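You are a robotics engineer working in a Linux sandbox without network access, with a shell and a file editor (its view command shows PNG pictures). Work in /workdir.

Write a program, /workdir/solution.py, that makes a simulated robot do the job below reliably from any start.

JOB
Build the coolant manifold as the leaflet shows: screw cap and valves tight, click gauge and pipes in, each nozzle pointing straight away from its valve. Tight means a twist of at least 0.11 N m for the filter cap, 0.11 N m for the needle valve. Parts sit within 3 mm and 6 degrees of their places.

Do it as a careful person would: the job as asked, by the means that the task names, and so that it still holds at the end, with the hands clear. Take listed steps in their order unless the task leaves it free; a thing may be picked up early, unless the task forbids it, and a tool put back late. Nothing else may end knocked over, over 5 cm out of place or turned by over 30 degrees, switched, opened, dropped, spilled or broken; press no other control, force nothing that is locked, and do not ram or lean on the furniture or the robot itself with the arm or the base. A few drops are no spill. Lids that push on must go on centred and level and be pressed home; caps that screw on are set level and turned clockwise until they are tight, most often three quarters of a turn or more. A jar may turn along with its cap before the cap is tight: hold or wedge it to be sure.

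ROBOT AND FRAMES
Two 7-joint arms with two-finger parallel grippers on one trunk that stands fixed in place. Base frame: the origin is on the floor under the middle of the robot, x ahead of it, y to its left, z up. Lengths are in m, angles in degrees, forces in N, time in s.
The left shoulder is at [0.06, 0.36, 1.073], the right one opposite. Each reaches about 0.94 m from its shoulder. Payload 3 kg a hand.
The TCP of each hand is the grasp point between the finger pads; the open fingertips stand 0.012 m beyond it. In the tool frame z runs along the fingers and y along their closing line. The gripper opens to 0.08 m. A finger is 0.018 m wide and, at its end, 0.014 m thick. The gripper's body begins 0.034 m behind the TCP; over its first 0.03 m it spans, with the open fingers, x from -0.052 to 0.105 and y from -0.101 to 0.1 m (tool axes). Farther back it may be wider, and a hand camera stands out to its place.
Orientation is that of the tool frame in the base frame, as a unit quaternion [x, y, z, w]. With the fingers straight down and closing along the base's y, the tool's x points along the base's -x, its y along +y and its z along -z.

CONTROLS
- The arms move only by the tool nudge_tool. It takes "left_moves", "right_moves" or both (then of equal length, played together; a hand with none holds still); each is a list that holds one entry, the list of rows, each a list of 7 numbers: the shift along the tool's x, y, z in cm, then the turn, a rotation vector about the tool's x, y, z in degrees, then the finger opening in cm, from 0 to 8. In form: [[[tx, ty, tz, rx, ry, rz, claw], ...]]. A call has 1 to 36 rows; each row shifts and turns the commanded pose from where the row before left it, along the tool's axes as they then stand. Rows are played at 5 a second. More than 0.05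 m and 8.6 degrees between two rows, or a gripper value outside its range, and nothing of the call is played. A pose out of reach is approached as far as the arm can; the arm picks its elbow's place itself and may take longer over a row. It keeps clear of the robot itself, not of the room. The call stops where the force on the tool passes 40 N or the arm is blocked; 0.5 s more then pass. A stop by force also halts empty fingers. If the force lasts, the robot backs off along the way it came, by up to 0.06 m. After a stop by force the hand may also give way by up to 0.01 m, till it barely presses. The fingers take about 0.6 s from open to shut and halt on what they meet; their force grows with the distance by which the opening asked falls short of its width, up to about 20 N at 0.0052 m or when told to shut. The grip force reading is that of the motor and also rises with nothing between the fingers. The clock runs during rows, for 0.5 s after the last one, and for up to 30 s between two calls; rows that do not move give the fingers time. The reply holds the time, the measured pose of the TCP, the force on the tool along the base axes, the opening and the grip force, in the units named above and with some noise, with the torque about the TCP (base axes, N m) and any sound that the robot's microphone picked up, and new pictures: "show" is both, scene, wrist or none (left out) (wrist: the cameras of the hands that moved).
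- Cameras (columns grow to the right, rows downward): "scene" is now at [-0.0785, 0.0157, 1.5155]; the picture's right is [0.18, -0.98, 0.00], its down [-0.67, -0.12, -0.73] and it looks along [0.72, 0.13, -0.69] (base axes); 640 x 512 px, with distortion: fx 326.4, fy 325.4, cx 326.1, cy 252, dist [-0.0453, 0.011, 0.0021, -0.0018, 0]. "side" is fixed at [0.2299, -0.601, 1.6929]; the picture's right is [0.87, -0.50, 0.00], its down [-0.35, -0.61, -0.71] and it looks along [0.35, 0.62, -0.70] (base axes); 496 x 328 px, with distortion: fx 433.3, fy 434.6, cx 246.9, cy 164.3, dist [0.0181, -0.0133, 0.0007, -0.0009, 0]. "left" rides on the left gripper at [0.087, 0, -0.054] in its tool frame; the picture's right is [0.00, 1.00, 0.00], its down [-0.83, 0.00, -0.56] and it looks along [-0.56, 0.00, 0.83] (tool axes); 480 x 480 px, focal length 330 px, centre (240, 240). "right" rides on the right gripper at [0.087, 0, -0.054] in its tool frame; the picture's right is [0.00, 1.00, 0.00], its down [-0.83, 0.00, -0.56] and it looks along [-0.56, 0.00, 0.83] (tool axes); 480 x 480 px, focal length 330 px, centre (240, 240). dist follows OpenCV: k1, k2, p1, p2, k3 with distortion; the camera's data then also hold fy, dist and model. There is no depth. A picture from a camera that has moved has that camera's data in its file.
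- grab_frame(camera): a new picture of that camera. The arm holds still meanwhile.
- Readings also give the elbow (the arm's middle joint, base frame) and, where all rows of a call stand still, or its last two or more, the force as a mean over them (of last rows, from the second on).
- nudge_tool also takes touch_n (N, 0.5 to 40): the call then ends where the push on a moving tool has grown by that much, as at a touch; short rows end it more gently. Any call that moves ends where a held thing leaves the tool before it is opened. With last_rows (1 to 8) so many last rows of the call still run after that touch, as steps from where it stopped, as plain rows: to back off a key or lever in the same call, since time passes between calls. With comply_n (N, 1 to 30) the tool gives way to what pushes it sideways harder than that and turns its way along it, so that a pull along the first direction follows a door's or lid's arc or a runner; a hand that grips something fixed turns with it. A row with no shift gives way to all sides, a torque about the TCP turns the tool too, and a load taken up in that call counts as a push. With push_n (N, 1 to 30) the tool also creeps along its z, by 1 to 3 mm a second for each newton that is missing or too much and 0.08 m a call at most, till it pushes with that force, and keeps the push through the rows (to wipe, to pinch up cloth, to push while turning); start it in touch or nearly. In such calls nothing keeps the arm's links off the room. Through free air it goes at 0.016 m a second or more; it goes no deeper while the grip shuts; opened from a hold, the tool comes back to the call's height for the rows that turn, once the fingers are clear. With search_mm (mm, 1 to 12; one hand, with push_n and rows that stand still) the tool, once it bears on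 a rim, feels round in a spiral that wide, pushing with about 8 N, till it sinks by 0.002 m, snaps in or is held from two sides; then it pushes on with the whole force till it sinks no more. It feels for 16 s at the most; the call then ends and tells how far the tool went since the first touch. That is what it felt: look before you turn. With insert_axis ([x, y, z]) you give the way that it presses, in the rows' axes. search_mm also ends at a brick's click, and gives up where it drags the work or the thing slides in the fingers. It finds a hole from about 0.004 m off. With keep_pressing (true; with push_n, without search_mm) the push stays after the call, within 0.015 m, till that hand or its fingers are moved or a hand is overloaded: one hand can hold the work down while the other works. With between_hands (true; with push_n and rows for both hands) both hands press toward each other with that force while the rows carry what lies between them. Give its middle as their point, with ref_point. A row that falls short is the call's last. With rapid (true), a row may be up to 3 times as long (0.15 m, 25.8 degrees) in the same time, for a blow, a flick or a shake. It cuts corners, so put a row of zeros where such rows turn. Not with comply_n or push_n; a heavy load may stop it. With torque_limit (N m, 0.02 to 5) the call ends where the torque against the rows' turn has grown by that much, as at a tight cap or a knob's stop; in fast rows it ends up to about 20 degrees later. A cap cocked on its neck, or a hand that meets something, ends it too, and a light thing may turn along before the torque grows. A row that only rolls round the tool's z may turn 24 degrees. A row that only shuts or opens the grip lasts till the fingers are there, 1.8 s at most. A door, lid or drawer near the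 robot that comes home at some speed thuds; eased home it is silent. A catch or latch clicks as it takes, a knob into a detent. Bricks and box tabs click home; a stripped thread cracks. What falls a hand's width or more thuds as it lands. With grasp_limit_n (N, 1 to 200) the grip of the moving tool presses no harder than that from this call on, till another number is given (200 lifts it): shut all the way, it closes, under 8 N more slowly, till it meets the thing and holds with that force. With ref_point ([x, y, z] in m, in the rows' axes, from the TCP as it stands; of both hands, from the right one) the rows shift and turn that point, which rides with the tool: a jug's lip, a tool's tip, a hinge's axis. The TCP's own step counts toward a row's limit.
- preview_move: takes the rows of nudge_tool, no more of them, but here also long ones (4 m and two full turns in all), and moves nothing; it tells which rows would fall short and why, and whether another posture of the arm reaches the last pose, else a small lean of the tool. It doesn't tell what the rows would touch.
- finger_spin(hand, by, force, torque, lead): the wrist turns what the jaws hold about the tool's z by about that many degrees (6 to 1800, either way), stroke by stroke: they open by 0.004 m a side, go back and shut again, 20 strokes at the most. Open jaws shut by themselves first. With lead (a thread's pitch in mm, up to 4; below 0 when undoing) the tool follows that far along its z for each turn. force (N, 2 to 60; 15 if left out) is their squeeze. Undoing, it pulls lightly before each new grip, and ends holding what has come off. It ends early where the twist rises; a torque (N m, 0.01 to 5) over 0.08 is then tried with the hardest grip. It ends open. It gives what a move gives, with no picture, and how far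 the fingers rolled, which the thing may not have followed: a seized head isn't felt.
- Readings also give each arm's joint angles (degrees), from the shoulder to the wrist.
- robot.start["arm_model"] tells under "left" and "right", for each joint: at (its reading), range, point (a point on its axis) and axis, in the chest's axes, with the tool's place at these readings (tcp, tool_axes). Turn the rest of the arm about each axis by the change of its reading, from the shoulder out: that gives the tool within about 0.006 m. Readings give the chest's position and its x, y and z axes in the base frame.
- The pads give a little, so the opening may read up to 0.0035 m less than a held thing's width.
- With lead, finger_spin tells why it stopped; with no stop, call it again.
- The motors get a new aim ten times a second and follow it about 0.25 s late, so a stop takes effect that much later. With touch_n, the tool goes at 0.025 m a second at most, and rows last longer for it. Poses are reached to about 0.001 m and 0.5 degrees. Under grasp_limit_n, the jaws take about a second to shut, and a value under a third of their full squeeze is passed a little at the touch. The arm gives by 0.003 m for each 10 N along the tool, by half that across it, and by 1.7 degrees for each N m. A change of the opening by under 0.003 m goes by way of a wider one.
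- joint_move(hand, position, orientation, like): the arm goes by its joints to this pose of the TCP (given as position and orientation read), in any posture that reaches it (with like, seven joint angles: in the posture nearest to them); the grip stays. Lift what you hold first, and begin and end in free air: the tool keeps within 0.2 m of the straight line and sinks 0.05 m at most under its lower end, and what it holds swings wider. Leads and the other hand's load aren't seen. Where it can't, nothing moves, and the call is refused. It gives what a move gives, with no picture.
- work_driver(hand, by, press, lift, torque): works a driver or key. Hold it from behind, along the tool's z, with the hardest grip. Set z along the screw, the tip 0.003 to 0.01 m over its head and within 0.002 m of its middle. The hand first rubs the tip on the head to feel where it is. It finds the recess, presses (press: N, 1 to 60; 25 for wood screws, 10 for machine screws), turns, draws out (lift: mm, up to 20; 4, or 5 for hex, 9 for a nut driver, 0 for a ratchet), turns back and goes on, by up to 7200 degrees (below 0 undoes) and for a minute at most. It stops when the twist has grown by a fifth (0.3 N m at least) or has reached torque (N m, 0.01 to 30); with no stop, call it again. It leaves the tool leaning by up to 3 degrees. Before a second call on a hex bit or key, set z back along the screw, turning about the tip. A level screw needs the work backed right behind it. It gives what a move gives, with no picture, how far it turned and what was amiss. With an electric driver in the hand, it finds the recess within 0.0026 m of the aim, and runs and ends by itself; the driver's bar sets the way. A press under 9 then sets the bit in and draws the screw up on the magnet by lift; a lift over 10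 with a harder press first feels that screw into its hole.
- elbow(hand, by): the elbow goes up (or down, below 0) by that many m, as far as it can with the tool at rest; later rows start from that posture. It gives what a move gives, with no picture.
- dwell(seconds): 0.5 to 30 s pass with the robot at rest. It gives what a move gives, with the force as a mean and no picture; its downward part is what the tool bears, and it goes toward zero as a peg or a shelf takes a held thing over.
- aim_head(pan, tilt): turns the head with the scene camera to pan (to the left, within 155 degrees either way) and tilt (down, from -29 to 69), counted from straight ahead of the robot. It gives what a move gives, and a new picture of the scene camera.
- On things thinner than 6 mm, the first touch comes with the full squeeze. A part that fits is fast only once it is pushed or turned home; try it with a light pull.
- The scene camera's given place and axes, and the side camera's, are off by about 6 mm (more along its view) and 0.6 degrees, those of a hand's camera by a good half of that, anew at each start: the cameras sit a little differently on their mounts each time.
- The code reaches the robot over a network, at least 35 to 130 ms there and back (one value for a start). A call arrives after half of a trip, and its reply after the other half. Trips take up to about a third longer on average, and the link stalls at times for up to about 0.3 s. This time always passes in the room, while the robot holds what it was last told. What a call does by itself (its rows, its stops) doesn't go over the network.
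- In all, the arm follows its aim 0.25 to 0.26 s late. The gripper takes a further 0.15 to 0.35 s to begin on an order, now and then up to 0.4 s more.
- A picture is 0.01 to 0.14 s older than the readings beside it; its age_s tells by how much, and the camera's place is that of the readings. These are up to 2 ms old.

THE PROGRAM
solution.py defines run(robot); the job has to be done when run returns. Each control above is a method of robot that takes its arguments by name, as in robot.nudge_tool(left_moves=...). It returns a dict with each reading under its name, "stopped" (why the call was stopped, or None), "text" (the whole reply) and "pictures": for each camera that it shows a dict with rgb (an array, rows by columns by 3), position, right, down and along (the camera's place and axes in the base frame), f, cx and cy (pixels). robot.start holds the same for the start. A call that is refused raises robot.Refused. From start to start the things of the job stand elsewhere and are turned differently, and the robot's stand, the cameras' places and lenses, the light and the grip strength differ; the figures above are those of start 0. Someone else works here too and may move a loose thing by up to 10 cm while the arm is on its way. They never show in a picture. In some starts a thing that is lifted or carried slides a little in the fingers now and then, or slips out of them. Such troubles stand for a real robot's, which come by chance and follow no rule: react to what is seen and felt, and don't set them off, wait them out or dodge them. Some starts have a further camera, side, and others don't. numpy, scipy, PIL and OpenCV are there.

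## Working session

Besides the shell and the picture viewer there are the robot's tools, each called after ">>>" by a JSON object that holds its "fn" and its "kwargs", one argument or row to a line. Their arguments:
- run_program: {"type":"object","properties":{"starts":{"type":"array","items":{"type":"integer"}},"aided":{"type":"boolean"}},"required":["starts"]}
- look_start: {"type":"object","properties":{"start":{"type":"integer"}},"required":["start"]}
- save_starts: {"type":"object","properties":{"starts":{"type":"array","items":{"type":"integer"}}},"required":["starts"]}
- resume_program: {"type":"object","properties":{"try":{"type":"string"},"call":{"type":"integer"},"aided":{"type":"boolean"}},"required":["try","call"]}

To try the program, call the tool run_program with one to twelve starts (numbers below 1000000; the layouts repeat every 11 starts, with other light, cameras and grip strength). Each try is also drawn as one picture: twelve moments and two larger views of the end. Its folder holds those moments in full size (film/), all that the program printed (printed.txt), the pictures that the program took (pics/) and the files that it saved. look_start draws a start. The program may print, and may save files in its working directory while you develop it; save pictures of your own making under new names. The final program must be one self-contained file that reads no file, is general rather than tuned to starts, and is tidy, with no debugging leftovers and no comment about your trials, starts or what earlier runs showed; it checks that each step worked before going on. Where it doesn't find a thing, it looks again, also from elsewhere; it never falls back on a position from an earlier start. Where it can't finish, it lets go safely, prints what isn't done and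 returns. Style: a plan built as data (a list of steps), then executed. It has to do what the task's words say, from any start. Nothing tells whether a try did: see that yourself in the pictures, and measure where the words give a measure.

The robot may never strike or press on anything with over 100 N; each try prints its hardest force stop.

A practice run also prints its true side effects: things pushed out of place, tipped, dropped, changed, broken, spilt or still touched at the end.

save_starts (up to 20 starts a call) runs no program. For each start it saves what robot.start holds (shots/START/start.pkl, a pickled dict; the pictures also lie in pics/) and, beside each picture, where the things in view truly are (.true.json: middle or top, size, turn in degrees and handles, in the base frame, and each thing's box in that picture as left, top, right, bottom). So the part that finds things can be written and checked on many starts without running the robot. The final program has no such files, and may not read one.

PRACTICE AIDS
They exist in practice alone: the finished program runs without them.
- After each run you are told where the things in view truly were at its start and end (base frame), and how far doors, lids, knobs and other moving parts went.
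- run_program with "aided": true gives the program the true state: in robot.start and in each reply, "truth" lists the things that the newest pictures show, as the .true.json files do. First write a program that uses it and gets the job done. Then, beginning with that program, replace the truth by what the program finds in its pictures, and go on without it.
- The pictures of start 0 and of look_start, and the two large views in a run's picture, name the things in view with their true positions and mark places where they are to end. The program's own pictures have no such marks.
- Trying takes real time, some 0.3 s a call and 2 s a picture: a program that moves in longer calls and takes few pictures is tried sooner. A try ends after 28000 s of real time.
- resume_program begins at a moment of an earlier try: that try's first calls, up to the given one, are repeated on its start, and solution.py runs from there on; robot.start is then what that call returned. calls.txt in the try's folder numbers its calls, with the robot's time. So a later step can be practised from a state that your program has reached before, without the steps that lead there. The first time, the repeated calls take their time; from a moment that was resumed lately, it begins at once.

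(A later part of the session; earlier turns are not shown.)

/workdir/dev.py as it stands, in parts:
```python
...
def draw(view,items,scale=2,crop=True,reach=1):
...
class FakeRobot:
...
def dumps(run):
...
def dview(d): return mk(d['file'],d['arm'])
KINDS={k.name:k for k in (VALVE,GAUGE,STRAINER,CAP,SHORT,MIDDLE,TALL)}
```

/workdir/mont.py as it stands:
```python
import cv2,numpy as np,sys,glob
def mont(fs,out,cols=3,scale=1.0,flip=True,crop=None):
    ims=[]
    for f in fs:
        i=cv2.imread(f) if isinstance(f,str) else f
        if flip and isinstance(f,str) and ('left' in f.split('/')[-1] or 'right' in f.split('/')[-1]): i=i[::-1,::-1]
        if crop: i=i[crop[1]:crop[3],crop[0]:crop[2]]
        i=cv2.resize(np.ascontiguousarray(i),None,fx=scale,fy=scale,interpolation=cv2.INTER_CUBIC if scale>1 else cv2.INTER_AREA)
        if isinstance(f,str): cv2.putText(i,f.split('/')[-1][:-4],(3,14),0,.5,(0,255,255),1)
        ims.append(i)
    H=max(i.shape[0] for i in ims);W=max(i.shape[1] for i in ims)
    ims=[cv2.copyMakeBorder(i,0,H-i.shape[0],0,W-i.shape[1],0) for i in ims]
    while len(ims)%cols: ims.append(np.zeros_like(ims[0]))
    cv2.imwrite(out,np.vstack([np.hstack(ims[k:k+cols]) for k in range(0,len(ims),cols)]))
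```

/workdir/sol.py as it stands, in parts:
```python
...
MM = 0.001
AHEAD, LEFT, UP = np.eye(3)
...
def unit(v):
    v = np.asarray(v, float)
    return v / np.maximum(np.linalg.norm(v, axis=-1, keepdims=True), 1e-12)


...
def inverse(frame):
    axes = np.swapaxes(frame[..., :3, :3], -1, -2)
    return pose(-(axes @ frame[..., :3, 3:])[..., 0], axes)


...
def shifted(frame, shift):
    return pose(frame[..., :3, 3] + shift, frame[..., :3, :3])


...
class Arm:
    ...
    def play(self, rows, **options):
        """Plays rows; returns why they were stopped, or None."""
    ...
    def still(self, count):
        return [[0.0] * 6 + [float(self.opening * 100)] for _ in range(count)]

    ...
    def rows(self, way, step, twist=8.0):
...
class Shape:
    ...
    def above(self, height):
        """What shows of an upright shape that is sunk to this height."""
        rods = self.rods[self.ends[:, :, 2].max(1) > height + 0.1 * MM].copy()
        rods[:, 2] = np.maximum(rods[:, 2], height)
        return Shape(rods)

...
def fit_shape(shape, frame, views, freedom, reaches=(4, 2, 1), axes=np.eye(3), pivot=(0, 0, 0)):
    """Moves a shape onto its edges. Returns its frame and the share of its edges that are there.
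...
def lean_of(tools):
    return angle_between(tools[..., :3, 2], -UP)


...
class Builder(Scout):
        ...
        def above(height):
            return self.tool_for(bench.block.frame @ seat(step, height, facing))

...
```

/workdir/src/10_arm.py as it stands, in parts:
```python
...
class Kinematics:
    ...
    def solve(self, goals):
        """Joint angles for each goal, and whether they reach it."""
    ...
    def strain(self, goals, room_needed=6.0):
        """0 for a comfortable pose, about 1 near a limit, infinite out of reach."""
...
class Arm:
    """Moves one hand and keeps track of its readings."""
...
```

```bash
cd /workdir && grep -v " go " runs/012_start12/log.txt | cut -c1-170 | tail -150
```

```text
 130 block 0.818 [699.1 159.8 740.0 y162.2 t0.0] [699.4 159.5 740.0 y162.3 t0.0]
 132 feel None [0.7, 0.0, 0.2]
 139 lifted [0.22, -0.29, -11.47] [-0.02, -0.03, -0.01]
 147 feel stopped in row 11 (l [0.4, -0.2, -11.4]
 154 block 0.884 [609.9 135.9 740.0 y90.1 t0.0] [609.1 136.0 740.0 y89.7 t0.0]
 177 block 0.763 [609.9 135.7 740.0 y89.7 t0.0] [609.9 135.9 740.0 y90.1 t0.0]
 178 block 0.852 [609.8 135.6 740.0 y90.1 t0.0] [609.9 135.7 740.0 y89.7 t0.0]
 182 gauze strainer 0.807 [703.4 -18.2 740.0 y0.0 t0.0] [705.0 -17.4 740.0 y0.0 t0.0]
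 190 gauze strainer 0.828 [703.6 -18.2 740.0 y0.0 t0.0] [703.4 -18.2 740.0 y0.0 t0.0]
 190 grasp 6.49e-09 right 0 True 0.0216
 192 feel None [0.2, -0.5, -0.2]
 197 closed 0.839 0.0216 43.2 [0.4, 0.3, -0.0] 0.0642
 204 held 0.771 0.839 [-0.1, 0.0, 0.0] 0.0967
 204 block 0.839 [609.7 135.5 740.0 y90.2 t0.0] [609.8 135.6 740.0 y90.1 t0.0]
 212 feel stopped in row 8 (ri [-0.5, -0.2, 0.7]
 212 down 35.4
 217 press None [-0.38, -0.46, 2.25] 
 217 in 5.97 
 224 block 0.843 [609.4 135.5 740.0 y90.1 t0.0] [609.7 135.5 740.0 y90.2 t0.0]
 224 check 0.686 [609.6 45.8 747.1 y15.1 t0.0] [609.6 45.5 746.0 y15.1 t0.0]
 224 off 0.0011 -75
 224 Done: put the strainer into the neck
 230 filter cap 0.854 [665.7 -260.9 740.0 y0.0 t0.0] [665.5 -261.2 740.0 y0.0 t0.0]
 235 filter cap 0.883 [665.7 -261.0 740.0 y0.0 t0.0] [665.7 -260.9 740.0 y0.0 t0.0]
 235 grasp 5.83e-09 right 0 True 0.0376
 238 feel None [0.3, 0.9, -0.4]
 242 closed 0.543 0.0383 42.6 [0.6, 0.2, 0.1] 0.0134
 251 held 0.656 0.543 [-0.4, 0.0, 1.1] 0.119
 251 block 0.756 [609.3 135.8 740.0 y90.2 t0.0] [609.4 135.5 740.0 y90.1 t0.0]
 259 feel stopped in row 21 (r [0.5, -0.7, -0.4]
 259 down 33.5
 259 in 33.5 
 330 spin None 950 6 [0.6084, 0.0459, 0.7912] 0.0589 
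 356 spin the twist at the wrist rose to the torque asked for 111 3 [0.6087, 0.0455, 0.791] 0.0597 
 362 block 0.646 [608.6 135.2 740.0 y89.8 t0.0] [609.3 135.8 740.0 y90.2 t0.0]
 362 check 0.737 [608.6 45.5 770.8 y89.8 t0.0] [608.3 45.2 770.2 y89.8 t0.0]
 362 off 0.000581 -1.3e-16
 362 Done: screw the filter cap on
 383 block 0.763 [609.0 135.6 740.0 y89.8 t0.0] [608.6 135.2 740.0 y89.8 t0.0]
 384 block 0.779 [609.0 135.5 740.0 y89.8 t0.0] [609.0 135.6 740.0 y89.8 t0.0]
 389 needle valve 0.7 [622.7 323.0 740.0 y0.0 t0.0] [623.3 322.3 740.0 y0.0 t0.0]
 395 needle valve 0.771 [622.6 322.7 740.0 y0.0 t0.0] [622.7 323.0 740.0 y0.0 t0.0]
 395 grasp 5.67e-09 left 0 True 0.0201
 399 feel None [0.1, -0.3, -0.3]
 403 closed 0.721 0.0201 42.7 [0.5, 0.2, 0.0] 0.000914
 411 held 0.754 0.721 [0.0, 0.1, 0.1] 0.0915
 411 block 0.832 [609.2 135.3 740.0 y89.9 t0.0] [609.0 135.5 740.0 y89.8 t0.0]
 418 feel stopped in row 11 (l [0.5, -0.4, 0.0]
 418 down 24.1
 418 in 24.1 
 478 spin None 1e+03 7 [0.5909, 0.1386, 0.7929] 0.0327 
 523 spin the twist at the wrist rose to the torque asked for 415 5 [0.5907, 0.139, 0.7924] 0.0327 
 529 block 0.798 [608.9 135.5 740.0 y89.9 t0.0] [609.2 135.3 740.0 y89.9 t0.0]
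 529 check 0.676 [591.0 138.5 760.5 y89.9 t0.0] [590.9 138.6 760.0 y89.9 t0.0]
 529 off 0.000458 -2.5e-16
 529 Done: screw the first valve in
 534 needle valve 0.731 [592.5 494.1 740.0 y0.0 t0.0] [593.0 493.6 740.0 y0.0 t0.0]
 538 needle valve 0.763 [592.2 494.2 740.0 y0.0 t0.0] [592.5 494.1 740.0 y0.0 t0.0]
 538 grasp 5.65e-09 left 0 True 0.0201
 540 feel None [0.0, -1.1, 0.7]
 544 closed 0.701 0.0202 42.7 [0.6, 0.6, 0.0] 0.00667
 552 held 0.768 0.701 [0.1, -0.1, -0.1] 0.0256
 552 block 0.798 [609.4 135.9 740.0 y90.0 t0.0] [608.9 135.5 740.0 y89.9 t0.0]
 564 feel stopped in row 10 (l [-1.5, -0.1, 0.1]
 564 down 24
 564 in 24 
 613 spin None 1.01e+03 7 [0.591, 0.1869, 0.7931] 0.0329 
 655 spin the twist at the wrist rose to the torque asked for 415 5 [0.5903, 0.1874, 0.7921] 0.0329 
 661 block 0.82 [608.5 137.0 740.0 y89.9 t0.0] [609.4 135.9 740.0 y90.0 t0.0]
 661 check 0.699 [590.7 187.0 760.3 y89.9 t0.0] [590.6 187.1 760.0 y89.9 t0.0]
 661 off 0.00031 -2.24e-16
 661 Done: screw the second valve in
 667 needle valve 0.699 [736.6 553.8 740.0 y0.0 t0.0] [739.2 554.1 740.0 y0.0 t0.0]
 671 needle valve 0.751 [737.2 553.9 740.0 y0.0 t0.0] [736.6 553.8 740.0 y0.0 t0.0]
 671 grasp 6.02e-09 left 0 True 0.0201
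 673 feel None [0.1, 1.1, -0.2]
 676 closed 0.638 0.0202 43 [-0.2, 0.4, -0.0] 0.0025
 686 held 0.712 0.638 [0.2, -0.0, -0.3] 0.0447
 686 block 0.814 [608.9 137.0 740.0 y89.9 t0.0] [608.5 137.0 740.0 y89.9 t0.0]
 696 feel stopped in row 10 (l [0.2, -0.2, 0.6]
 696 down 24.1
 696 in 24.1 
 773 spin None 1.08e+03 7 [0.591, 0.2355, 0.7932] 0.0325 
 812 spin the twist at the wrist rose to the torque asked for 312 4 [0.5914, 0.2349, 0.7921] 0.0326 
 819 block 0.705 [609.2 138.0 740.0 y89.9 t0.0] [608.9 137.0 740.0 y89.9 t0.0]
 819 check 0.583 [591.3 235.1 761.0 y89.9 t0.0] [591.4 235.0 760.0 y89.9 t0.0]
 819 off 0.000971 -2.26e-16
 819 Done: screw the third valve in
 827 pressure gauge 0.608 [677.7 569.5 740.0 y0.0 t0.0] [677.8 569.0 740.0 y0.0 t0.0]
 831 pressure gauge 0.554 [677.2 569.6 740.0 y43.0 t0.0] [677.7 569.5 740.0 y43.0 t0.0]
 838 pressure gauge 0.564 [677.6 569.6 740.0 y42.0 t0.0] [677.2 569.6 740.0 y42.0 t0.0]
 838 grasp 5.48e-09 left 0 True 0.0392
 840 feel None [0.0, 0.2, -0.1]
 843 closed 0.756 0.0388 42.6 [-0.4, 0.2, -0.1] 0.156
 852 held 0.765 0.756 [0.4, 0.1, -0.3] 0.0102
 853 block 0.78 [608.6 137.6 740.0 y89.8 t0.0] [609.2 138.0 740.0 y89.9 t0.0]
 863 feel stopped in row 14 (l [0.3, -0.4, 1.7]
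 863 down 19.2
 867 press None [-1.95, 2.31, 8.77] snap
 867 in 18.2 snap
 876 block 0.705 [608.1 137.4 740.0 y89.8 t0.0] [608.6 137.6 740.0 y89.8 t0.0]
 876 check 0.601 [608.3 97.3 757.5 y89.8 t0.0] [607.9 97.4 758.0 y89.8 t0.0]
 876 off -0.000479 -3.18e-16
 876 Done: click the gauge in
 888 short nozzle pipe 0.557 [876.0 -78.9 746.4 y-31.2 t0.1] [875.4 -79.4 746.4 y-29.9 t0.1]
 894 short nozzle pipe 0.703 [875.8 -79.6 746.4 y-30.2 t0.2] [876.0 -78.9 746.4 y-31.2 t0.1]
 894 grasp 3.28 right 30 True 0.0072
 898 feel None [-0.1, 0.3, -0.6]
 902 closed 0.664 0.0072 42.8 [-0.6, 0.2, -0.1] 0.13
 913 held 0.703 0.664 [-1.2, 0.0, 0.5] 0.0239
 913 block 0.63 [608.6 137.4 740.0 y89.8 t0.0] [608.1 137.4 740.0 y89.8 t0.0]
 923 feel stopped in row 7 (ri [-0.1, 0.6, -1.1]
 923 down 30.2
 934 press stopped in row 10 (right hand): it sank and bears again, or is held from two sides; the commanded pose is now the measured one [0.12, -0.73, 5.62] snap
 934 searched 10.4 : [-0.0031, 0.0004, -0.0199] c
 934 in 10.4 snap
 940 block 0.721 [607.6 137.4 740.0 y89.3 t0.0] [608.6 137.4 740.0 y89.8 t0.0]
 940 check 0.677 [625.6 140.3 749.9 y-0.2 t0.0] [625.6 140.1 750.0 y-0.7 t0.0]
 940 off -0.000101 0.43
 940 Done: click the short pipe in
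 947 middle nozzle pipe 0.62 [857.6 -130.9 746.7 y-5.5 t0.2] [857.5 -131.3 746.7 y-4.0 t0.2]
 952 middle nozzle pipe 0.726 [856.8 -131.1 746.7 y-4.7 t0.3] [857.6 -130.9 746.7 y-5.5 t0.2]
 952 grasp 1.21 right 20 True 0.0072
 955 feel None [1.2, -1.2, 0.2]
 958 closed 0.723 0.0074 42.9 [-0.1, 0.2, -0.0] 0.941
 971 held 0.727 0.723 [0.2, -0.0, -0.1] 0.0511
 972 block 0.688 [607.8 137.0 740.0 y89.4 t0.0] [607.6 137.4 740.0 y89.3 t0.0]
 979 feel stopped in row 8 (ri [0.3, -1.0, 0.3]
 979 down 28.7
 986 press stopped in row 10 (right hand): it sank and bears again, or is held from two sides; the commanded pose is now the measured one [-0.09, 0.01, 2.35] snap
 986 searched 9.62 : [-0.0024, 0.0004, -0.0007] c
 986 in 9.62 snap
 993 block 0.719 [608.1 137.1 740.0 y89.5 t0.0] [607.8 137.0 740.0 y89.4 t0.0]
 993 check 0.717 [626.6 187.4 749.5 y-0.5 t0.0] [626.6 187.0 750.0 y-0.5 t0.0]
 993 off -0.000458 0.0709
 993 Done: click the middle pipe in
 999 tall nozzle pipe 0.585 [894.7 -27.8 746.4 y-22.2 t0.4] [894.6 -28.0 746.4 y-20.3 t0.4]
1004 tall nozzle pipe 0.699 [894.4 -28.2 746.5 y-19.3 t0.7] [894.7 -27.8 746.4 y-22.2 t0.4]
1004 grasp 4.04 right 40 True 0.0072
1007 feel None [0.0, -0.6, -0.3]
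1013 closed 0.737 0.0072 43.2 [0.5, 0.6, 0.0] 2.66
1028 held 0.693 0.737 [0.2, 0.1, -0.1] 0.0682
1029 block 0.536 [608.1 136.4 740.0 y88.7 t0.0] [608.1 137.1 740.0 y89.5 t0.0]
1040 feel stopped in row 21 (r [-1.5, 2.2, -1.1]
1040 down 9.45
1040 in 9.45 snap
1048 block 0.693 [608.7 137.1 740.0 y88.8 t0.0] [608.1 136.4 740.0 y88.7 t0.0]
1048 check 0.709 [628.8 233.9 749.8 y3.4 t0.0] [628.8 233.7 750.0 y-1.2 t0.0]
1048 off -0.000187 4.63
1048 Done: click the tall pipe in
```

```bash
cd /workdir && tail -32 runs/012_start15/log.txt | cut -c1-200; tail -30 runs/012_start15/calls.txt | cut -c1-220
```

```text
 483 block 0.762 [626.2 55.9 740.0 y-90.6 t0.0] [626.5 56.0 740.0 y-90.6 t0.0]
 488 SETBACK the right arm stopped: out of reach
 489 go right [659.2 51.4 990.7 y6.7 t168.0] [990]
 494 held 0.75 0.824 [0.2, 0.1, -0.4] 0.00206
 494 block 0.864 [626.3 56.1 740.0 y-90.5 t0.0] [626.2 55.9 740.0 y-90.6 t0.0]
 494 go right [642.4 51.8 821.5 y29.5 t150.0] [821]
 499 held 0.771 0.824 [-0.1, 0.0, -0.1] 0.039
 499 block 0.742 [626.2 56.0 740.0 y-90.6 t0.0] [626.3 56.1 740.0 y-90.5 t0.0]
 502 SETBACK the right arm stopped: out of reach
 505 go right [659.2 51.6 990.7 y6.7 t168.0] [990]
 509 held 0.771 0.824 [0.1, 0.1, -0.5] 0.00506
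 509 block 0.868 [626.2 56.1 740.0 y-90.6 t0.0] [626.2 56.0 740.0 y-90.6 t0.0]
 509 go right [642.3 51.8 821.5 y29.5 t150.0] [821]
 514 held 0.788 0.824 [0.4, 0.0, -0.8] 0.0774
 514 block 0.762 [626.0 55.8 740.0 y-90.5 t0.0] [626.2 56.1 740.0 y-90.6 t0.0]
 517 SETBACK the right arm stopped: out of reach
 518 go right [659.0 51.3 990.7 y6.7 t168.0] [990]
 523 held 0.784 0.824 [0.3, 0.1, -0.7] 0.0601
 523 block 0.865 [626.2 56.0 740.0 y-90.6 t0.0] [626.0 55.8 740.0 y-90.5 t0.0]
 523 go right [642.2 51.6 821.5 y29.5 t150.0] [821]
 528 held 0.763 0.824 [0.5, 0.0, -1.2] 0.139
 528 block 0.74 [626.3 55.9 740.0 y-90.6 t0.0] [626.2 56.0 740.0 y-90.6 t0.0]
 539 feel out of reach [-0.3, -0.9, -0.5]
 539 SETBACK the right arm stopped: out of reach
 541 go right [659.3 51.4 990.7 y6.7 t168.0] [990]
 545 held 0.74 0.824 [0.3, 0.1, -0.5] 0.041
 545 block 0.868 [626.4 56.0 740.0 y-90.6 t0.0] [626.3 55.9 740.0 y-90.6 t0.0]
 545 go right [642.8 51.9 822.7 y29.5 t149.8] [822]
 550 held 0.754 0.824 [0.1, 0.0, -0.3] 0.0111
 550 block 0.738 [626.1 55.7 740.0 y-90.6 t0.0] [626.4 56.0 740.0 y-90.6 t0.0]
 553 SETBACK the right arm stopped: out of reach
 553 go right [361.4 -622.9 1120.0 y-176.1 t180.0] [1120]
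149 438.8 s grab_frame
150 440.9 s nudge_tool
151 441.7 s nudge_tool
152 442.7 s nudge_tool
153 445.3 s nudge_tool
154 445.4 s grab_frame
155 448.2 s nudge_tool
156 448.3 s grab_frame
157 450.5 s nudge_tool
158 451.3 s nudge_tool
159 452.3 s nudge_tool
160 454.8 s nudge_tool
161 454.9 s grab_frame
162 457.7 s nudge_tool
163 457.8 s grab_frame
164 460.5 s nudge_tool
165 461.9 s nudge_tool
166 463.8 s nudge_tool
167 465.2 s nudge_tool
168 466.4 s nudge_tool
169 467.8 s nudge_tool
170 469.4 s nudge_tool
171 470.4 s nudge_tool
172 473.0 s nudge_tool
173 473.1 s grab_frame
174 475.9 s nudge_tool
175 476.1 s grab_frame
176 478.0 s nudge_tool
177 478.9 s nudge_tool
178 486.1 s nudge_tool
```

View /workdir/runs/012_start12/film.png

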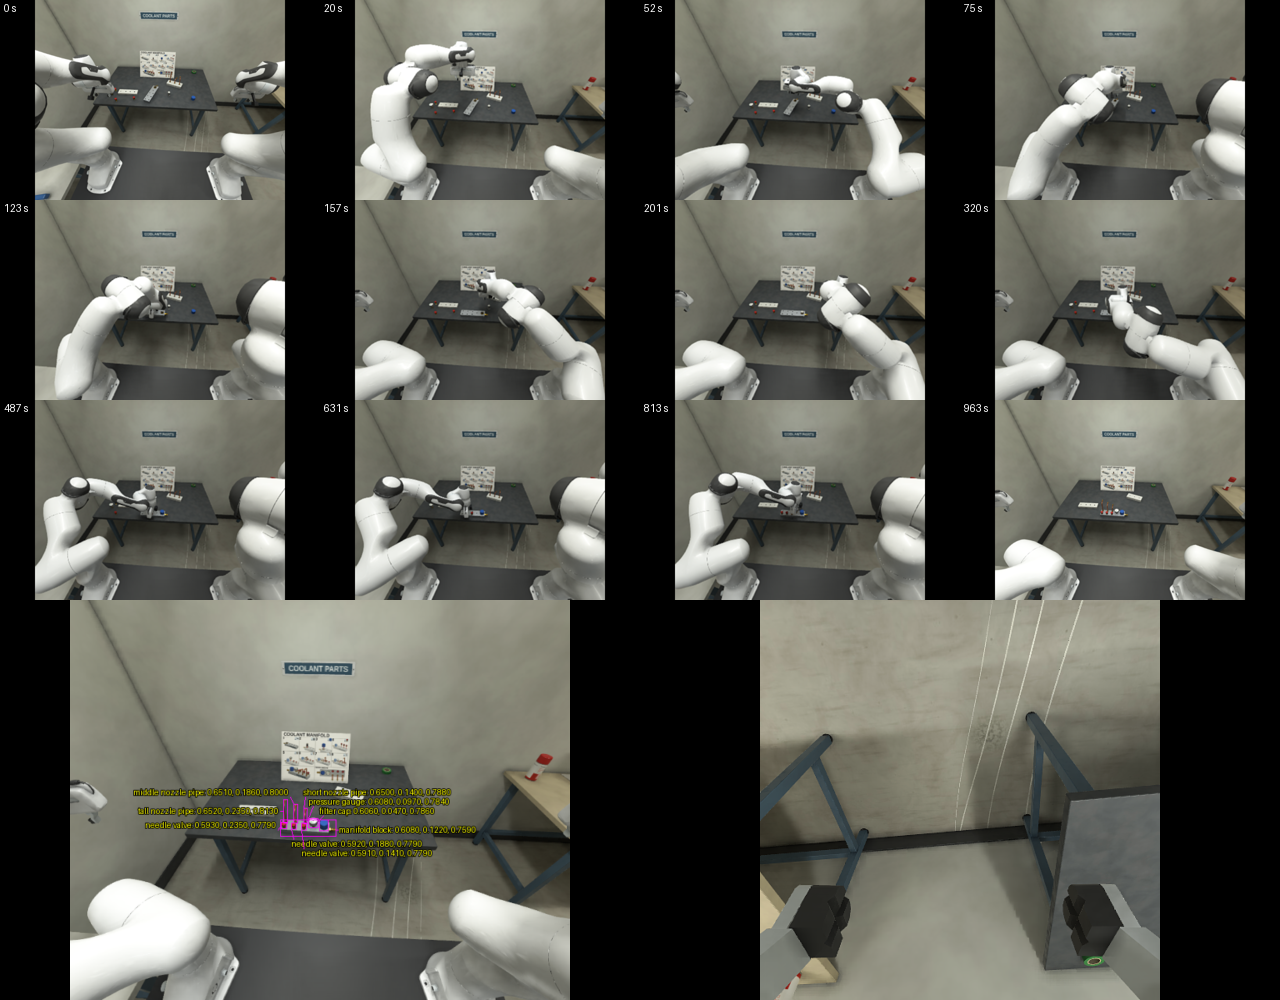

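```bash
cd /workdir && grep -n "Done: screw the filter" runs/012_start15/log.txt; awk '/Done: screw the filter/{f=1} f' runs/012_start15/log.txt | head -24 | cut -c1-200; ls runs/012_start15 runs/012_start15/pics | head -20; sed -n 128,140p runs/012_start15/calls.txt; cat dev.py | head -80
```

```text
100: 456 Done: screw the filter cap on
 456 Done: screw the filter cap on
 457 go right [740.0 105.4 859.0 y-55.1 t155.0] [859]
 461 needle valve 0.656 [772.9 143.3 740.0 y0.0 t0.0] [774.3 138.1 740.0 y0.0 t0.0]
 461 go right [771.2 142.3 816.0 y30.0 t150.0] [815]
 465 needle valve 0.565 [772.8 142.5 740.0 y0.0 t0.0] [772.9 143.3 740.0 y0.0 t0.0]
 465 grasp 2.58 right 30 True 0.0201
 468 feel None [0.0, -0.6, 0.6]
 476 closed 0.824 0.0205 37 [-0.4, -0.1, -0.0] 0.00864
 478 go right [642.6 51.6 821.5 y29.5 t150.0] [821]
 482 held 0.784 0.824 [0.2, 0.0, -0.3] 0.0396
 483 block 0.762 [626.2 55.9 740.0 y-90.6 t0.0] [626.5 56.0 740.0 y-90.6 t0.0]
 488 SETBACK the right arm stopped: out of reach
 489 go right [659.2 51.4 990.7 y6.7 t168.0] [990]
 494 held 0.75 0.824 [0.2, 0.1, -0.4] 0.00206
 494 block 0.864 [626.3 56.1 740.0 y-90.5 t0.0] [626.2 55.9 740.0 y-90.6 t0.0]
 494 go right [642.4 51.8 821.5 y29.5 t150.0] [821]
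 499 held 0.771 0.824 [-0.1, 0.0, -0.1] 0.039
 499 block 0.742 [626.2 56.0 740.0 y-90.6 t0.0] [626.3 56.1 740.0 y-90.5 t0.0]
 502 SETBACK the right arm stopped: out of reach
 505 go right [659.2 51.6 990.7 y6.7 t168.0] [990]
 509 held 0.771 0.824 [0.1, 0.1, -0.5] 0.00506
 509 block 0.868 [626.2 56.1 740.0 y-90.6 t0.0] [626.2 56.0 740.0 y-90.6 t0.0]
 509 go right [642.3 51.8 821.5 y29.5 t150.0] [821]
 514 held 0.788 0.824 [0.4, 0.0, -0.8] 0.0774
runs/012_start15:
calls.txt
dump.pkl
film
film.png
log.txt
pics
printed.txt
solution.py

runs/012_start15/pics:
000_left.json
000_left.png
000_right.json
000_right.png
000_scene.json
000_scene.png
000_side.json
000_side.png
004_scene.json
128 409.4 s nudge_tool
129 409.5 s grab_frame
130 410.9 s nudge_tool
131 414.2 s nudge_tool
132 415.5 s nudge_tool
133 416.7 s nudge_tool
134 417.9 s nudge_tool
135 419.1 s nudge_tool
136 420.3 s nudge_tool
137 421.7 s nudge_tool
138 421.8 s grab_frame
139 423.6 s nudge_tool
140 426.2 s nudge_tool
"""offline helpers"""
import sys,glob,json,time; sys.path.insert(0,'/workdir')
from geo import load
import sol
from sol import *
from mont import mont
class FArm:
    def __init__(s,side): s.side=side; s.mount=CAMERA_MOUNT.copy(); s.width=OPEN
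def mk(f,arm=None,gap=None):
    p=load(f)
    if arm: arm.tool=View(p).given@inverse(CAMERA_MOUNT); arm.tool=arm.tool@pose(getattr(arm,'off',np.zeros(3)))
    v=View(p,arm); v.rgb=p['rgb']; v.name=f.split('/')[-1][:-4]
    if gap is not None: v.gap=gap
    return v
def truth(layout):
    things={}
    for f in glob.glob(f'/workdir/shots/{layout%11}/pics/*.true.json'):
        for t in json.load(open(f))['things']: things[(t['name'],tuple(t['centre']))]=t
    return list(things.values())
def draw(view,items,scale=2,crop=True,reach=1):
    im=cv2.resize(np.ascontiguousarray(view.rgb[:,:,::-1]),None,fx=scale,fy=scale,interpolation=cv2.INTER_CUBIC); A=[]
    im=np.clip((im/255.)**.75*255,0,255).astype(np.uint8)
    for shape,frame in items:
        P,px,n,c=match_edges(shape,frame,view,reach*MM); q=view.project(carry(frame,P)); A.append(q)
        for a,b,w in zip(q,px,c):
            ok=w*np.exp(-(np.linalg.norm(a-b)/1.2)**2)>.5
            cv2.circle(im,tuple(np.int32((a+.5)*scale*4-2)),4,(0,255,0) if ok else (255,0,255),-1,cv2.LINE_AA,2)
    A=np.vstack(A)
    if crop and len(A):
        lo=np.maximum(A.min(0)-12,0)*scale; hi=(A.max(0)+12)*scale; im=im[int(lo[1]):int(hi[1]),int(lo[0]):int(hi[0])]
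    return np.ascontiguousarray(im[::-1,::-1])
import pickle
class FakeRobot:
    def __init__(s,layout): s.start=pickle.load(open(f'/workdir/shots/{layout}/start.pkl','rb'))
def fake_bench(layout):
    rb=FakeRobot(layout); arms=[Arm(rb,k) for k in('left','right')]
    T,leaf=find_table(mk(f'/workdir/runs/008_start{layout+11}/pics/011_scene.png'))
    b=Bench(arms,T,leaf); TR=truth(layout); feet=[]
    for x in TR:
        c=np.array(x['centre']); F=pose([*c[:2],.74],turn(UP,x['yaw']))
        if 'block' in x['name']: b.block.frame=F@pose([.0155,0,0])
        elif x['name']=='valve holder': b.holders.append(Thing(VALVE_HOLDER,F))
        elif 'holder' not in x['name']:
            p=[p for p in b.parts if p.kind.name==x['name'] and p.frame is None][0]
            if p.kind.bent: p.frame=F@pose([0,0,.006],turn(UP,-90))@pose([-.0235,0,0]); feet.append(p.frame[:3,3])
            elif x['tilt']>20:
                r=[r for r,k in p.kind.rests if abs(angle_between(r[:3,2],UP)-x['tilt'])<6][0]; az={3:-15,10:60}[layout] if c[1]>.4 else 200
                p.frame=pose([*c[:2],0],turn(UP,az+90))@shifted(r,-carry(r,p.kind.box.mean(0))*[1,1,0])
            else: p.frame=F
    feet=np.array(feet); d=feet[feet[:,1].argmax()]-feet[feet[:,1].argmin()]
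    b.holders.append(Thing(PIPE_HOLDER,pose([*feet.mean(0)[:2],.74],turn(UP,heading(d)))))
    if len(b.holders)<2: b.holders.append(Thing(VALVE_HOLDER,pose([.765,-.245,.74],turn(UP,45))))
    return b
def plot(b,extra=[]):
    im=np.zeros((300,420,3),np.uint8); I=inverse(b.table)
    def dot(P,c):
        for x,y,_ in carry(I,P): cv2.circle(im,(int(210-y*333),int(130-x*333)),0,c,-1)
    dot(b.obstacles(),(200,200,200)); dot(carry(b.table,np.array([(x,y,0) for x in(-.35,.35) for y in np.arange(-.6,.6,.01)])),(0,100,0))
    for P,c in extra: dot(P,c)
    return im
def dumps(run):
    out=[]
    with open(f'{run}/dump.pkl','rb') as f:
        while True:
            try: out.append(pickle.load(f))
            except EOFError: break
    views=[]
    for f in sorted(glob.glob(f'{run}/pics/*_left.png')+glob.glob(f'{run}/pics/*_right.png')):
        j=json.load(open(f[:-4]+'.json')); views.append((f,np.array(j['position'])))
    for d in out:
        c=d.get("given",d["tool"]@CAMERA_MOUNT)[:3,3]
        f=min(views,key=lambda v:np.linalg.norm(v[1]-c))[0] if 'n' not in d else views[d['n']+2][0]
        a=FArm(d['side']); a.mount=d['mount']; a.width=d['gap']; j=load(f); a.off=(inverse(View(j).given@inverse(CAMERA_MOUNT))@d['tool'])[:3,3]; d['file']=f; d['arm']=a
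    return out
def dview(d): return mk(d['file'],d['arm'])
KINDS={k.name:k for k in (VALVE,GAUGE,STRAINER,CAP,SHORT,MIDDLE,TALL)}
```

```bash
cd /workdir && cat > /tmp/t7.py <<'E'
from dev import *
D=dumps('runs/012_start15')
rb=FakeRobot(4); a=Arm(rb,'right')
for d in D:
    if d['tag']=='held' and d['kind']=='needle valve':
        T=d['tool']; print(T.round(3))
        for dz in (0,-.01,-.02,-.03):
            j,r,p=a.model.solve(shifted(T,dz*UP)[None]); print(j.round(0),r,a.model.strain(shifted(T,dz*UP)), np.linalg.norm(p[0,4]-a.model.shoulder))
        break
print(a.model.limits)
E
PYTHONPATH=/workdir python3 /tmp/t7.py; cat runs/012_start15/printed.txt | head -5; ls runs/012_start15/pics | tail -30 | tr '\n' ' '; cat runs/012_start15/pics/$(ls runs/012_start15/pics | grep json | tail -1)
```

```text
  setback: the right arm stopped: out of reach
  setback: the right arm stopped: out of reach
  setback: the right arm stopped: out of reach
  setback: the right arm stopped: out of reach
  setback: the right arm stopped: out of reach
138_right.json 138_right.png 141_right.json 141_right.png 157_right.json 157_right.png 159_right.json 159_right.png 161_right.json 161_right.png 171_right.json 171_right.png 174_right.json 174_right.png 180_right.json 180_right.png 182_right.json 182_right.png 188_right.json 188_right.png 190_right.json 190_right.png 195_right.json 195_right.png 197_right.json 197_right.png 208_right.json 208_right.png 210_right.json 210_right.png {"position": [0.6839, 0.0765, 0.9136], "right": [0.4926, -0.8703, -0.0007], "down": [-0.8682, -0.4914, 0.07], "along": [-0.0613, -0.0338, -0.9976], "f": 330.2, "cx": 240.0, "cy": 240.0, "age_s": 0.105}Traceback (most recent call last):
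  File "/tmp/t7.py", line 1, in <module>
    from dev import *
  File "/workdir/dev.py", line 3, in <module>
    from geo import load
  File "/workdir/geo.py", line 1, in <module>
    import json,cv2,numpy as np
ModuleNotFoundError: No module named 'cv2'
```

```bash
cd /workdir && cp /tmp/t7.py t7.py && python3 t7.py; cat pp.sh; cat lib.py | head -40
```

```text
[[ 0.753  0.487  0.442  0.641]
 [ 0.422 -0.873  0.243  0.052]
 [ 0.505  0.003 -0.863  0.82 ]
 [ 0.     0.     0.     1.   ]]
[[  40.   43.   -6.  108.   -8.   -1. -164.]] [ True] [0.01272396] 0.5461709675209631
[[  41.   44.   -6.  108.   -8.   -2. -164.]] [ True] [0.01244806] 0.5483951068676925
[[  41.   45.   -6.  107.   -8.   -2. -164.]] [ True] [0.01214757] 0.5507908750074143
[[  41.   47.   -7.  107.   -7.   -3. -164.]] [ True] [0.01185764] 0.5533565013014705
[[-164.  164.]
 [ -99.   99.]
 [-164.  164.]
 [   6.  174.]
 [-164.  164.]
 [ -33.  179.]
 [-209.  119.]]
sed 's/ force: \[[^]]*\] | mean/ mean/; s/ | grip_force: [0-9.]*//; s/the force on the tool changed.*/TOUCH/; s/ | stops so far[^|]*//' "$1" | cut -c1-${2:-260}
import numpy as np, math
from scipy.spatial.transform import Rotation as Rot
CAM=np.array([0.087,0,-0.054])
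def down(yaw=0,tilt=0):
    """tool pointing down, leaning `tilt` toward heading `yaw`"""
    return Rot.from_euler('z',yaw,degrees=True).as_matrix()@Rot.from_euler('y',-tilt,degrees=True).as_matrix()@np.diag([-1.,1,-1])
class Bot:
    def __init__(s,robot):
        s.r=robot; s.last=robot.start; s.open={h:robot.start[h+'_width']*100 for h in('left','right')}
        for h in s.open: s.open[h]=min(8,s.open[h])
    def pose(s,h):
        return np.array(s.last[h+'_position']),Rot.from_quat(s.last[h+'_orientation']).as_matrix()
    def rows(s,h,way,claw=None,step=0.03,turn=7):
        p,R=s.pose(h); out=[]
        if claw is not None: s.open[h]=claw
        for q,Q in way:
            q=np.array(q,float); Q=R if Q is None else Q
            rv=Rot.from_matrix(R.T@Q).as_rotvec()
            n=max(1,math.ceil(np.linalg.norm(q-p)/step),math.ceil(np.degrees(np.linalg.norm(rv))/turn))
            dR=Rot.from_rotvec(rv/n).as_matrix()
            for i in range(n):
                out.append([*(R.T@(q-p)/n*100),*np.degrees(rv/n),s.open[h]]); R=R@dR
            p=q
        return [[float(x) for x in r] for r in out]
    def go(s,h,p,R=None,claw=None,step=0.03,turn=7,**kw):
        rows=s.rows(h,[(p,R)],claw,step,turn)
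        while rows:
            s.last=s.r.nudge_tool(**{h+'_moves':[rows[:36]]},**kw); rows=rows[36:]
            if s.last['stopped']: print('STOPPED',s.last['stopped']); break
        q,Q=s.pose(h)
        print(h,'to',np.round(p,4),'err',np.round(q-p,4),'F',s.last[h+'_force'],'w',s.last[h+'_width'],'t',s.last['t'])
        return s.last
    def cam(s,h,c,R,**kw):
        s.go(h,np.array(c)-R@CAM,R,**kw)
        return s.r.grab_frame(camera=h)
def aim(target,dist,yaw,tilt,roll=0):
    """camera place and tool attitude with the target in the upper middle of the picture"""
    R=down(yaw,tilt)@Rot.from_euler('z',roll,degrees=True).as_matrix()
    d=R@np.array([-0.5633,0,0.8262])
    return np.array(target)-d*dist,R
```

```bash
cd /workdir && cat sol.py > solution.py && cat >> solution.py <<'E'


def run(robot):
    arm = Arm(robot, "right"); arm.opening = 0
    T = arm.tool.copy()
    print(robot.start["right_joint angles"], T[:3, 3])
    for dz in (-0.007, -0.014, -0.014, -0.014, -0.017):
        goal = shifted(T, dz * UP)
        s = arm.play(arm.rows([goal], 0.01) + arm.still(2))
        print(s, arm.reply["right_joint angles"], ((arm.tool - goal)[:3, 3] / MM).round(1), arm.reply["text"][:400] if s else "")
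E
sed -n 110,129p runs/012_start15/calls.txt | tr '\n' ';'
```

```text
110 289.4 s nudge_tool;111 294.0 s nudge_tool;112 294.1 s grab_frame;113 295.8 s nudge_tool;114 297.0 s nudge_tool;115 298.2 s nudge_tool;116 299.4 s nudge_tool;117 300.6 s nudge_tool;118 301.8 s nudge_tool;119 306.0 s nudge_tool;120 373.3 s finger_spin;121 397.0 s finger_spin;122 398.0 s nudge_tool;123 399.8 s nudge_tool;124 401.8 s nudge_tool;125 401.9 s grab_frame;126 405.5 s nudge_tool;127 405.6 s grab_frame;128 409.4 s nudge_tool;129 409.5 s grab_frame;
```

>>> {"fn": "resume_program", "kwargs": {
  "try": "012_start15",
  "call": 141
}}

```text
start 15: the program ran to its end; ended at 427 s after 5 calls; force stops 0; side effects: mf valve1 is still touched; picture: runs/013_start15/film.png
truly, at the start (base frame, m): manifold block middle [0.728, 0.068, 0.759], turned 4.0 degrees; gauze strainer middle [0.648, -0.119, 0.764], turned 104.0 degrees; filter cap middle [0.607, -0.24, 0.756], turned -135.0 degrees; pressure gauge middle [0.606, 0.436, 0.766], turned 54.0 degrees; needle valve middle [0.848, 0.313, 0.758], turned -81.0 degrees; short nozzle pipe middle [0.834, -0.178, 0.784], turned 56.0 degrees; needle valve middle [0.773, 0.142, 0.758], turned 139.0 degrees; middle nozzle pipe middle [0.816, -0.219, 0.797], turned 81.0 degrees; needle valve middle [0.789, 0.276, 0.758], turned 162.0 degrees; tall nozzle pipe middle [0.859, -0.124, 0.809], turned 66.0 degrees; valve holder middle [0.715, 0.41, 0.75], turned -90.0 degrees
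truly, at the end (base frame, m): manifold block middle [0.625, 0.069, 0.759], turned -90.0 degrees; gauze strainer middle [0.625, 0.144, 0.77], turned 105.0 degrees; filter cap middle [0.625, 0.144, 0.786], turned -129.0 degrees; pressure gauge middle [0.606, 0.436, 0.766], turned 54.0 degrees; needle valve middle [0.848, 0.313, 0.758], turned -81.0 degrees; short nozzle pipe middle [0.834, -0.178, 0.784], turned 56.0 degrees; needle valve middle [0.643, 0.057, 0.79], turned 138.0 degrees; middle nozzle pipe middle [0.816, -0.219, 0.797], turned 81.0 degrees; needle valve middle [0.789, 0.276, 0.758], turned 162.0 degrees; tall nozzle pipe middle [0.859, -0.124, 0.809], turned 66.0 degrees; pipe holder middle [0.814, -0.164, 0.753], turned -114.0 degrees; valve holder middle [0.715, 0.41, 0.75], turned -90.0 degrees
[-117.5, -45.5, 156.8, 104.8, 53.6, 6.6, -209.2] [0.636  0.0522 0.8288]
None [-118.3, -46.3, 157.8, 104.3, 54.1, 6.0, -209.8] [-0.2 -0.3  0.1] 
None [-119.3, -47.1, 158.9, 103.7, 53.9, 5.3, -209.9] [ 0.8  0.3 -0.1] 
None [-119.2, -46.7, 159.0, 104.1, 53.8, 5.1, -209.9] [-0.9  0.2  0.8] 
None [-119.6, -46.8, 159.2, 104.0, 53.6, 5.1, -209.9] [ 0.3 -0.9  0.3] 
None [-120.9, -46.9, 160.7, 103.8, 52.5, 4.4, -209.9] [ 0.2  0.  -0.1]
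```

```bash
cd /workdir && cat > t7.py <<'E'
from dev import *
D=dumps('runs/012_start12'); ims=[]
for d in D:
    if 'pipe' in d['kind'] and d['tag'] in('closed','held'):
        v=dview(d); k=KINDS[d['kind']]; sh=k.shape.above(20*MM)
        F=v.tool@d['frame']
        axes=np.column_stack([unit(np.cross(v.tool[:3,1],UP)),v.tool[:3,1],UP])
        f,q=fit_shape(sh,F,[v],[.6,.3,.3,0,.2,6],(3,2,1,.7),axes,k.grip)
        h=inverse(v.tool)@f
        print(d['tag'],d['kind'],'given yaw',np.degrees(np.arcsin(d['frame'][1,0])).round(2),'fit',np.degrees(np.arcsin(h[1,0])).round(2),round(q,2),(h[:3,3]*1000).round(1), lean_of(v.tool).round(0))
        ims.append(draw(v,[(sh,f)],scale=1,crop=False))
im=np.vstack([np.hstack(ims[0::2]),np.hstack(ims[1::2])]); cv2.imwrite('/tmp/a.png',im)
E
python3 t7.py
```

```text
closed short nozzle pipe given yaw -0.0 fit -0.27 0.65 [34.9  0.2 57. ] 30.0
held short nozzle pipe given yaw -0.13 fit 0.82 0.74 [34.9  0.2 57. ] 30.0
closed middle nozzle pipe given yaw 0.0 fit 0.85 0.72 [33.7  0.2 84.1] 20.0
held middle nozzle pipe given yaw 0.94 fit 1.16 0.72 [33.6  0.1 84.2] 20.0
closed tall nozzle pipe given yaw -0.0 fit -3.05 0.76 [76.   0.6 87.1] 40.0
held tall nozzle pipe given yaw -2.66 fit -2.66 0.69 [75.8  0.8 87.5] 40.0
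```

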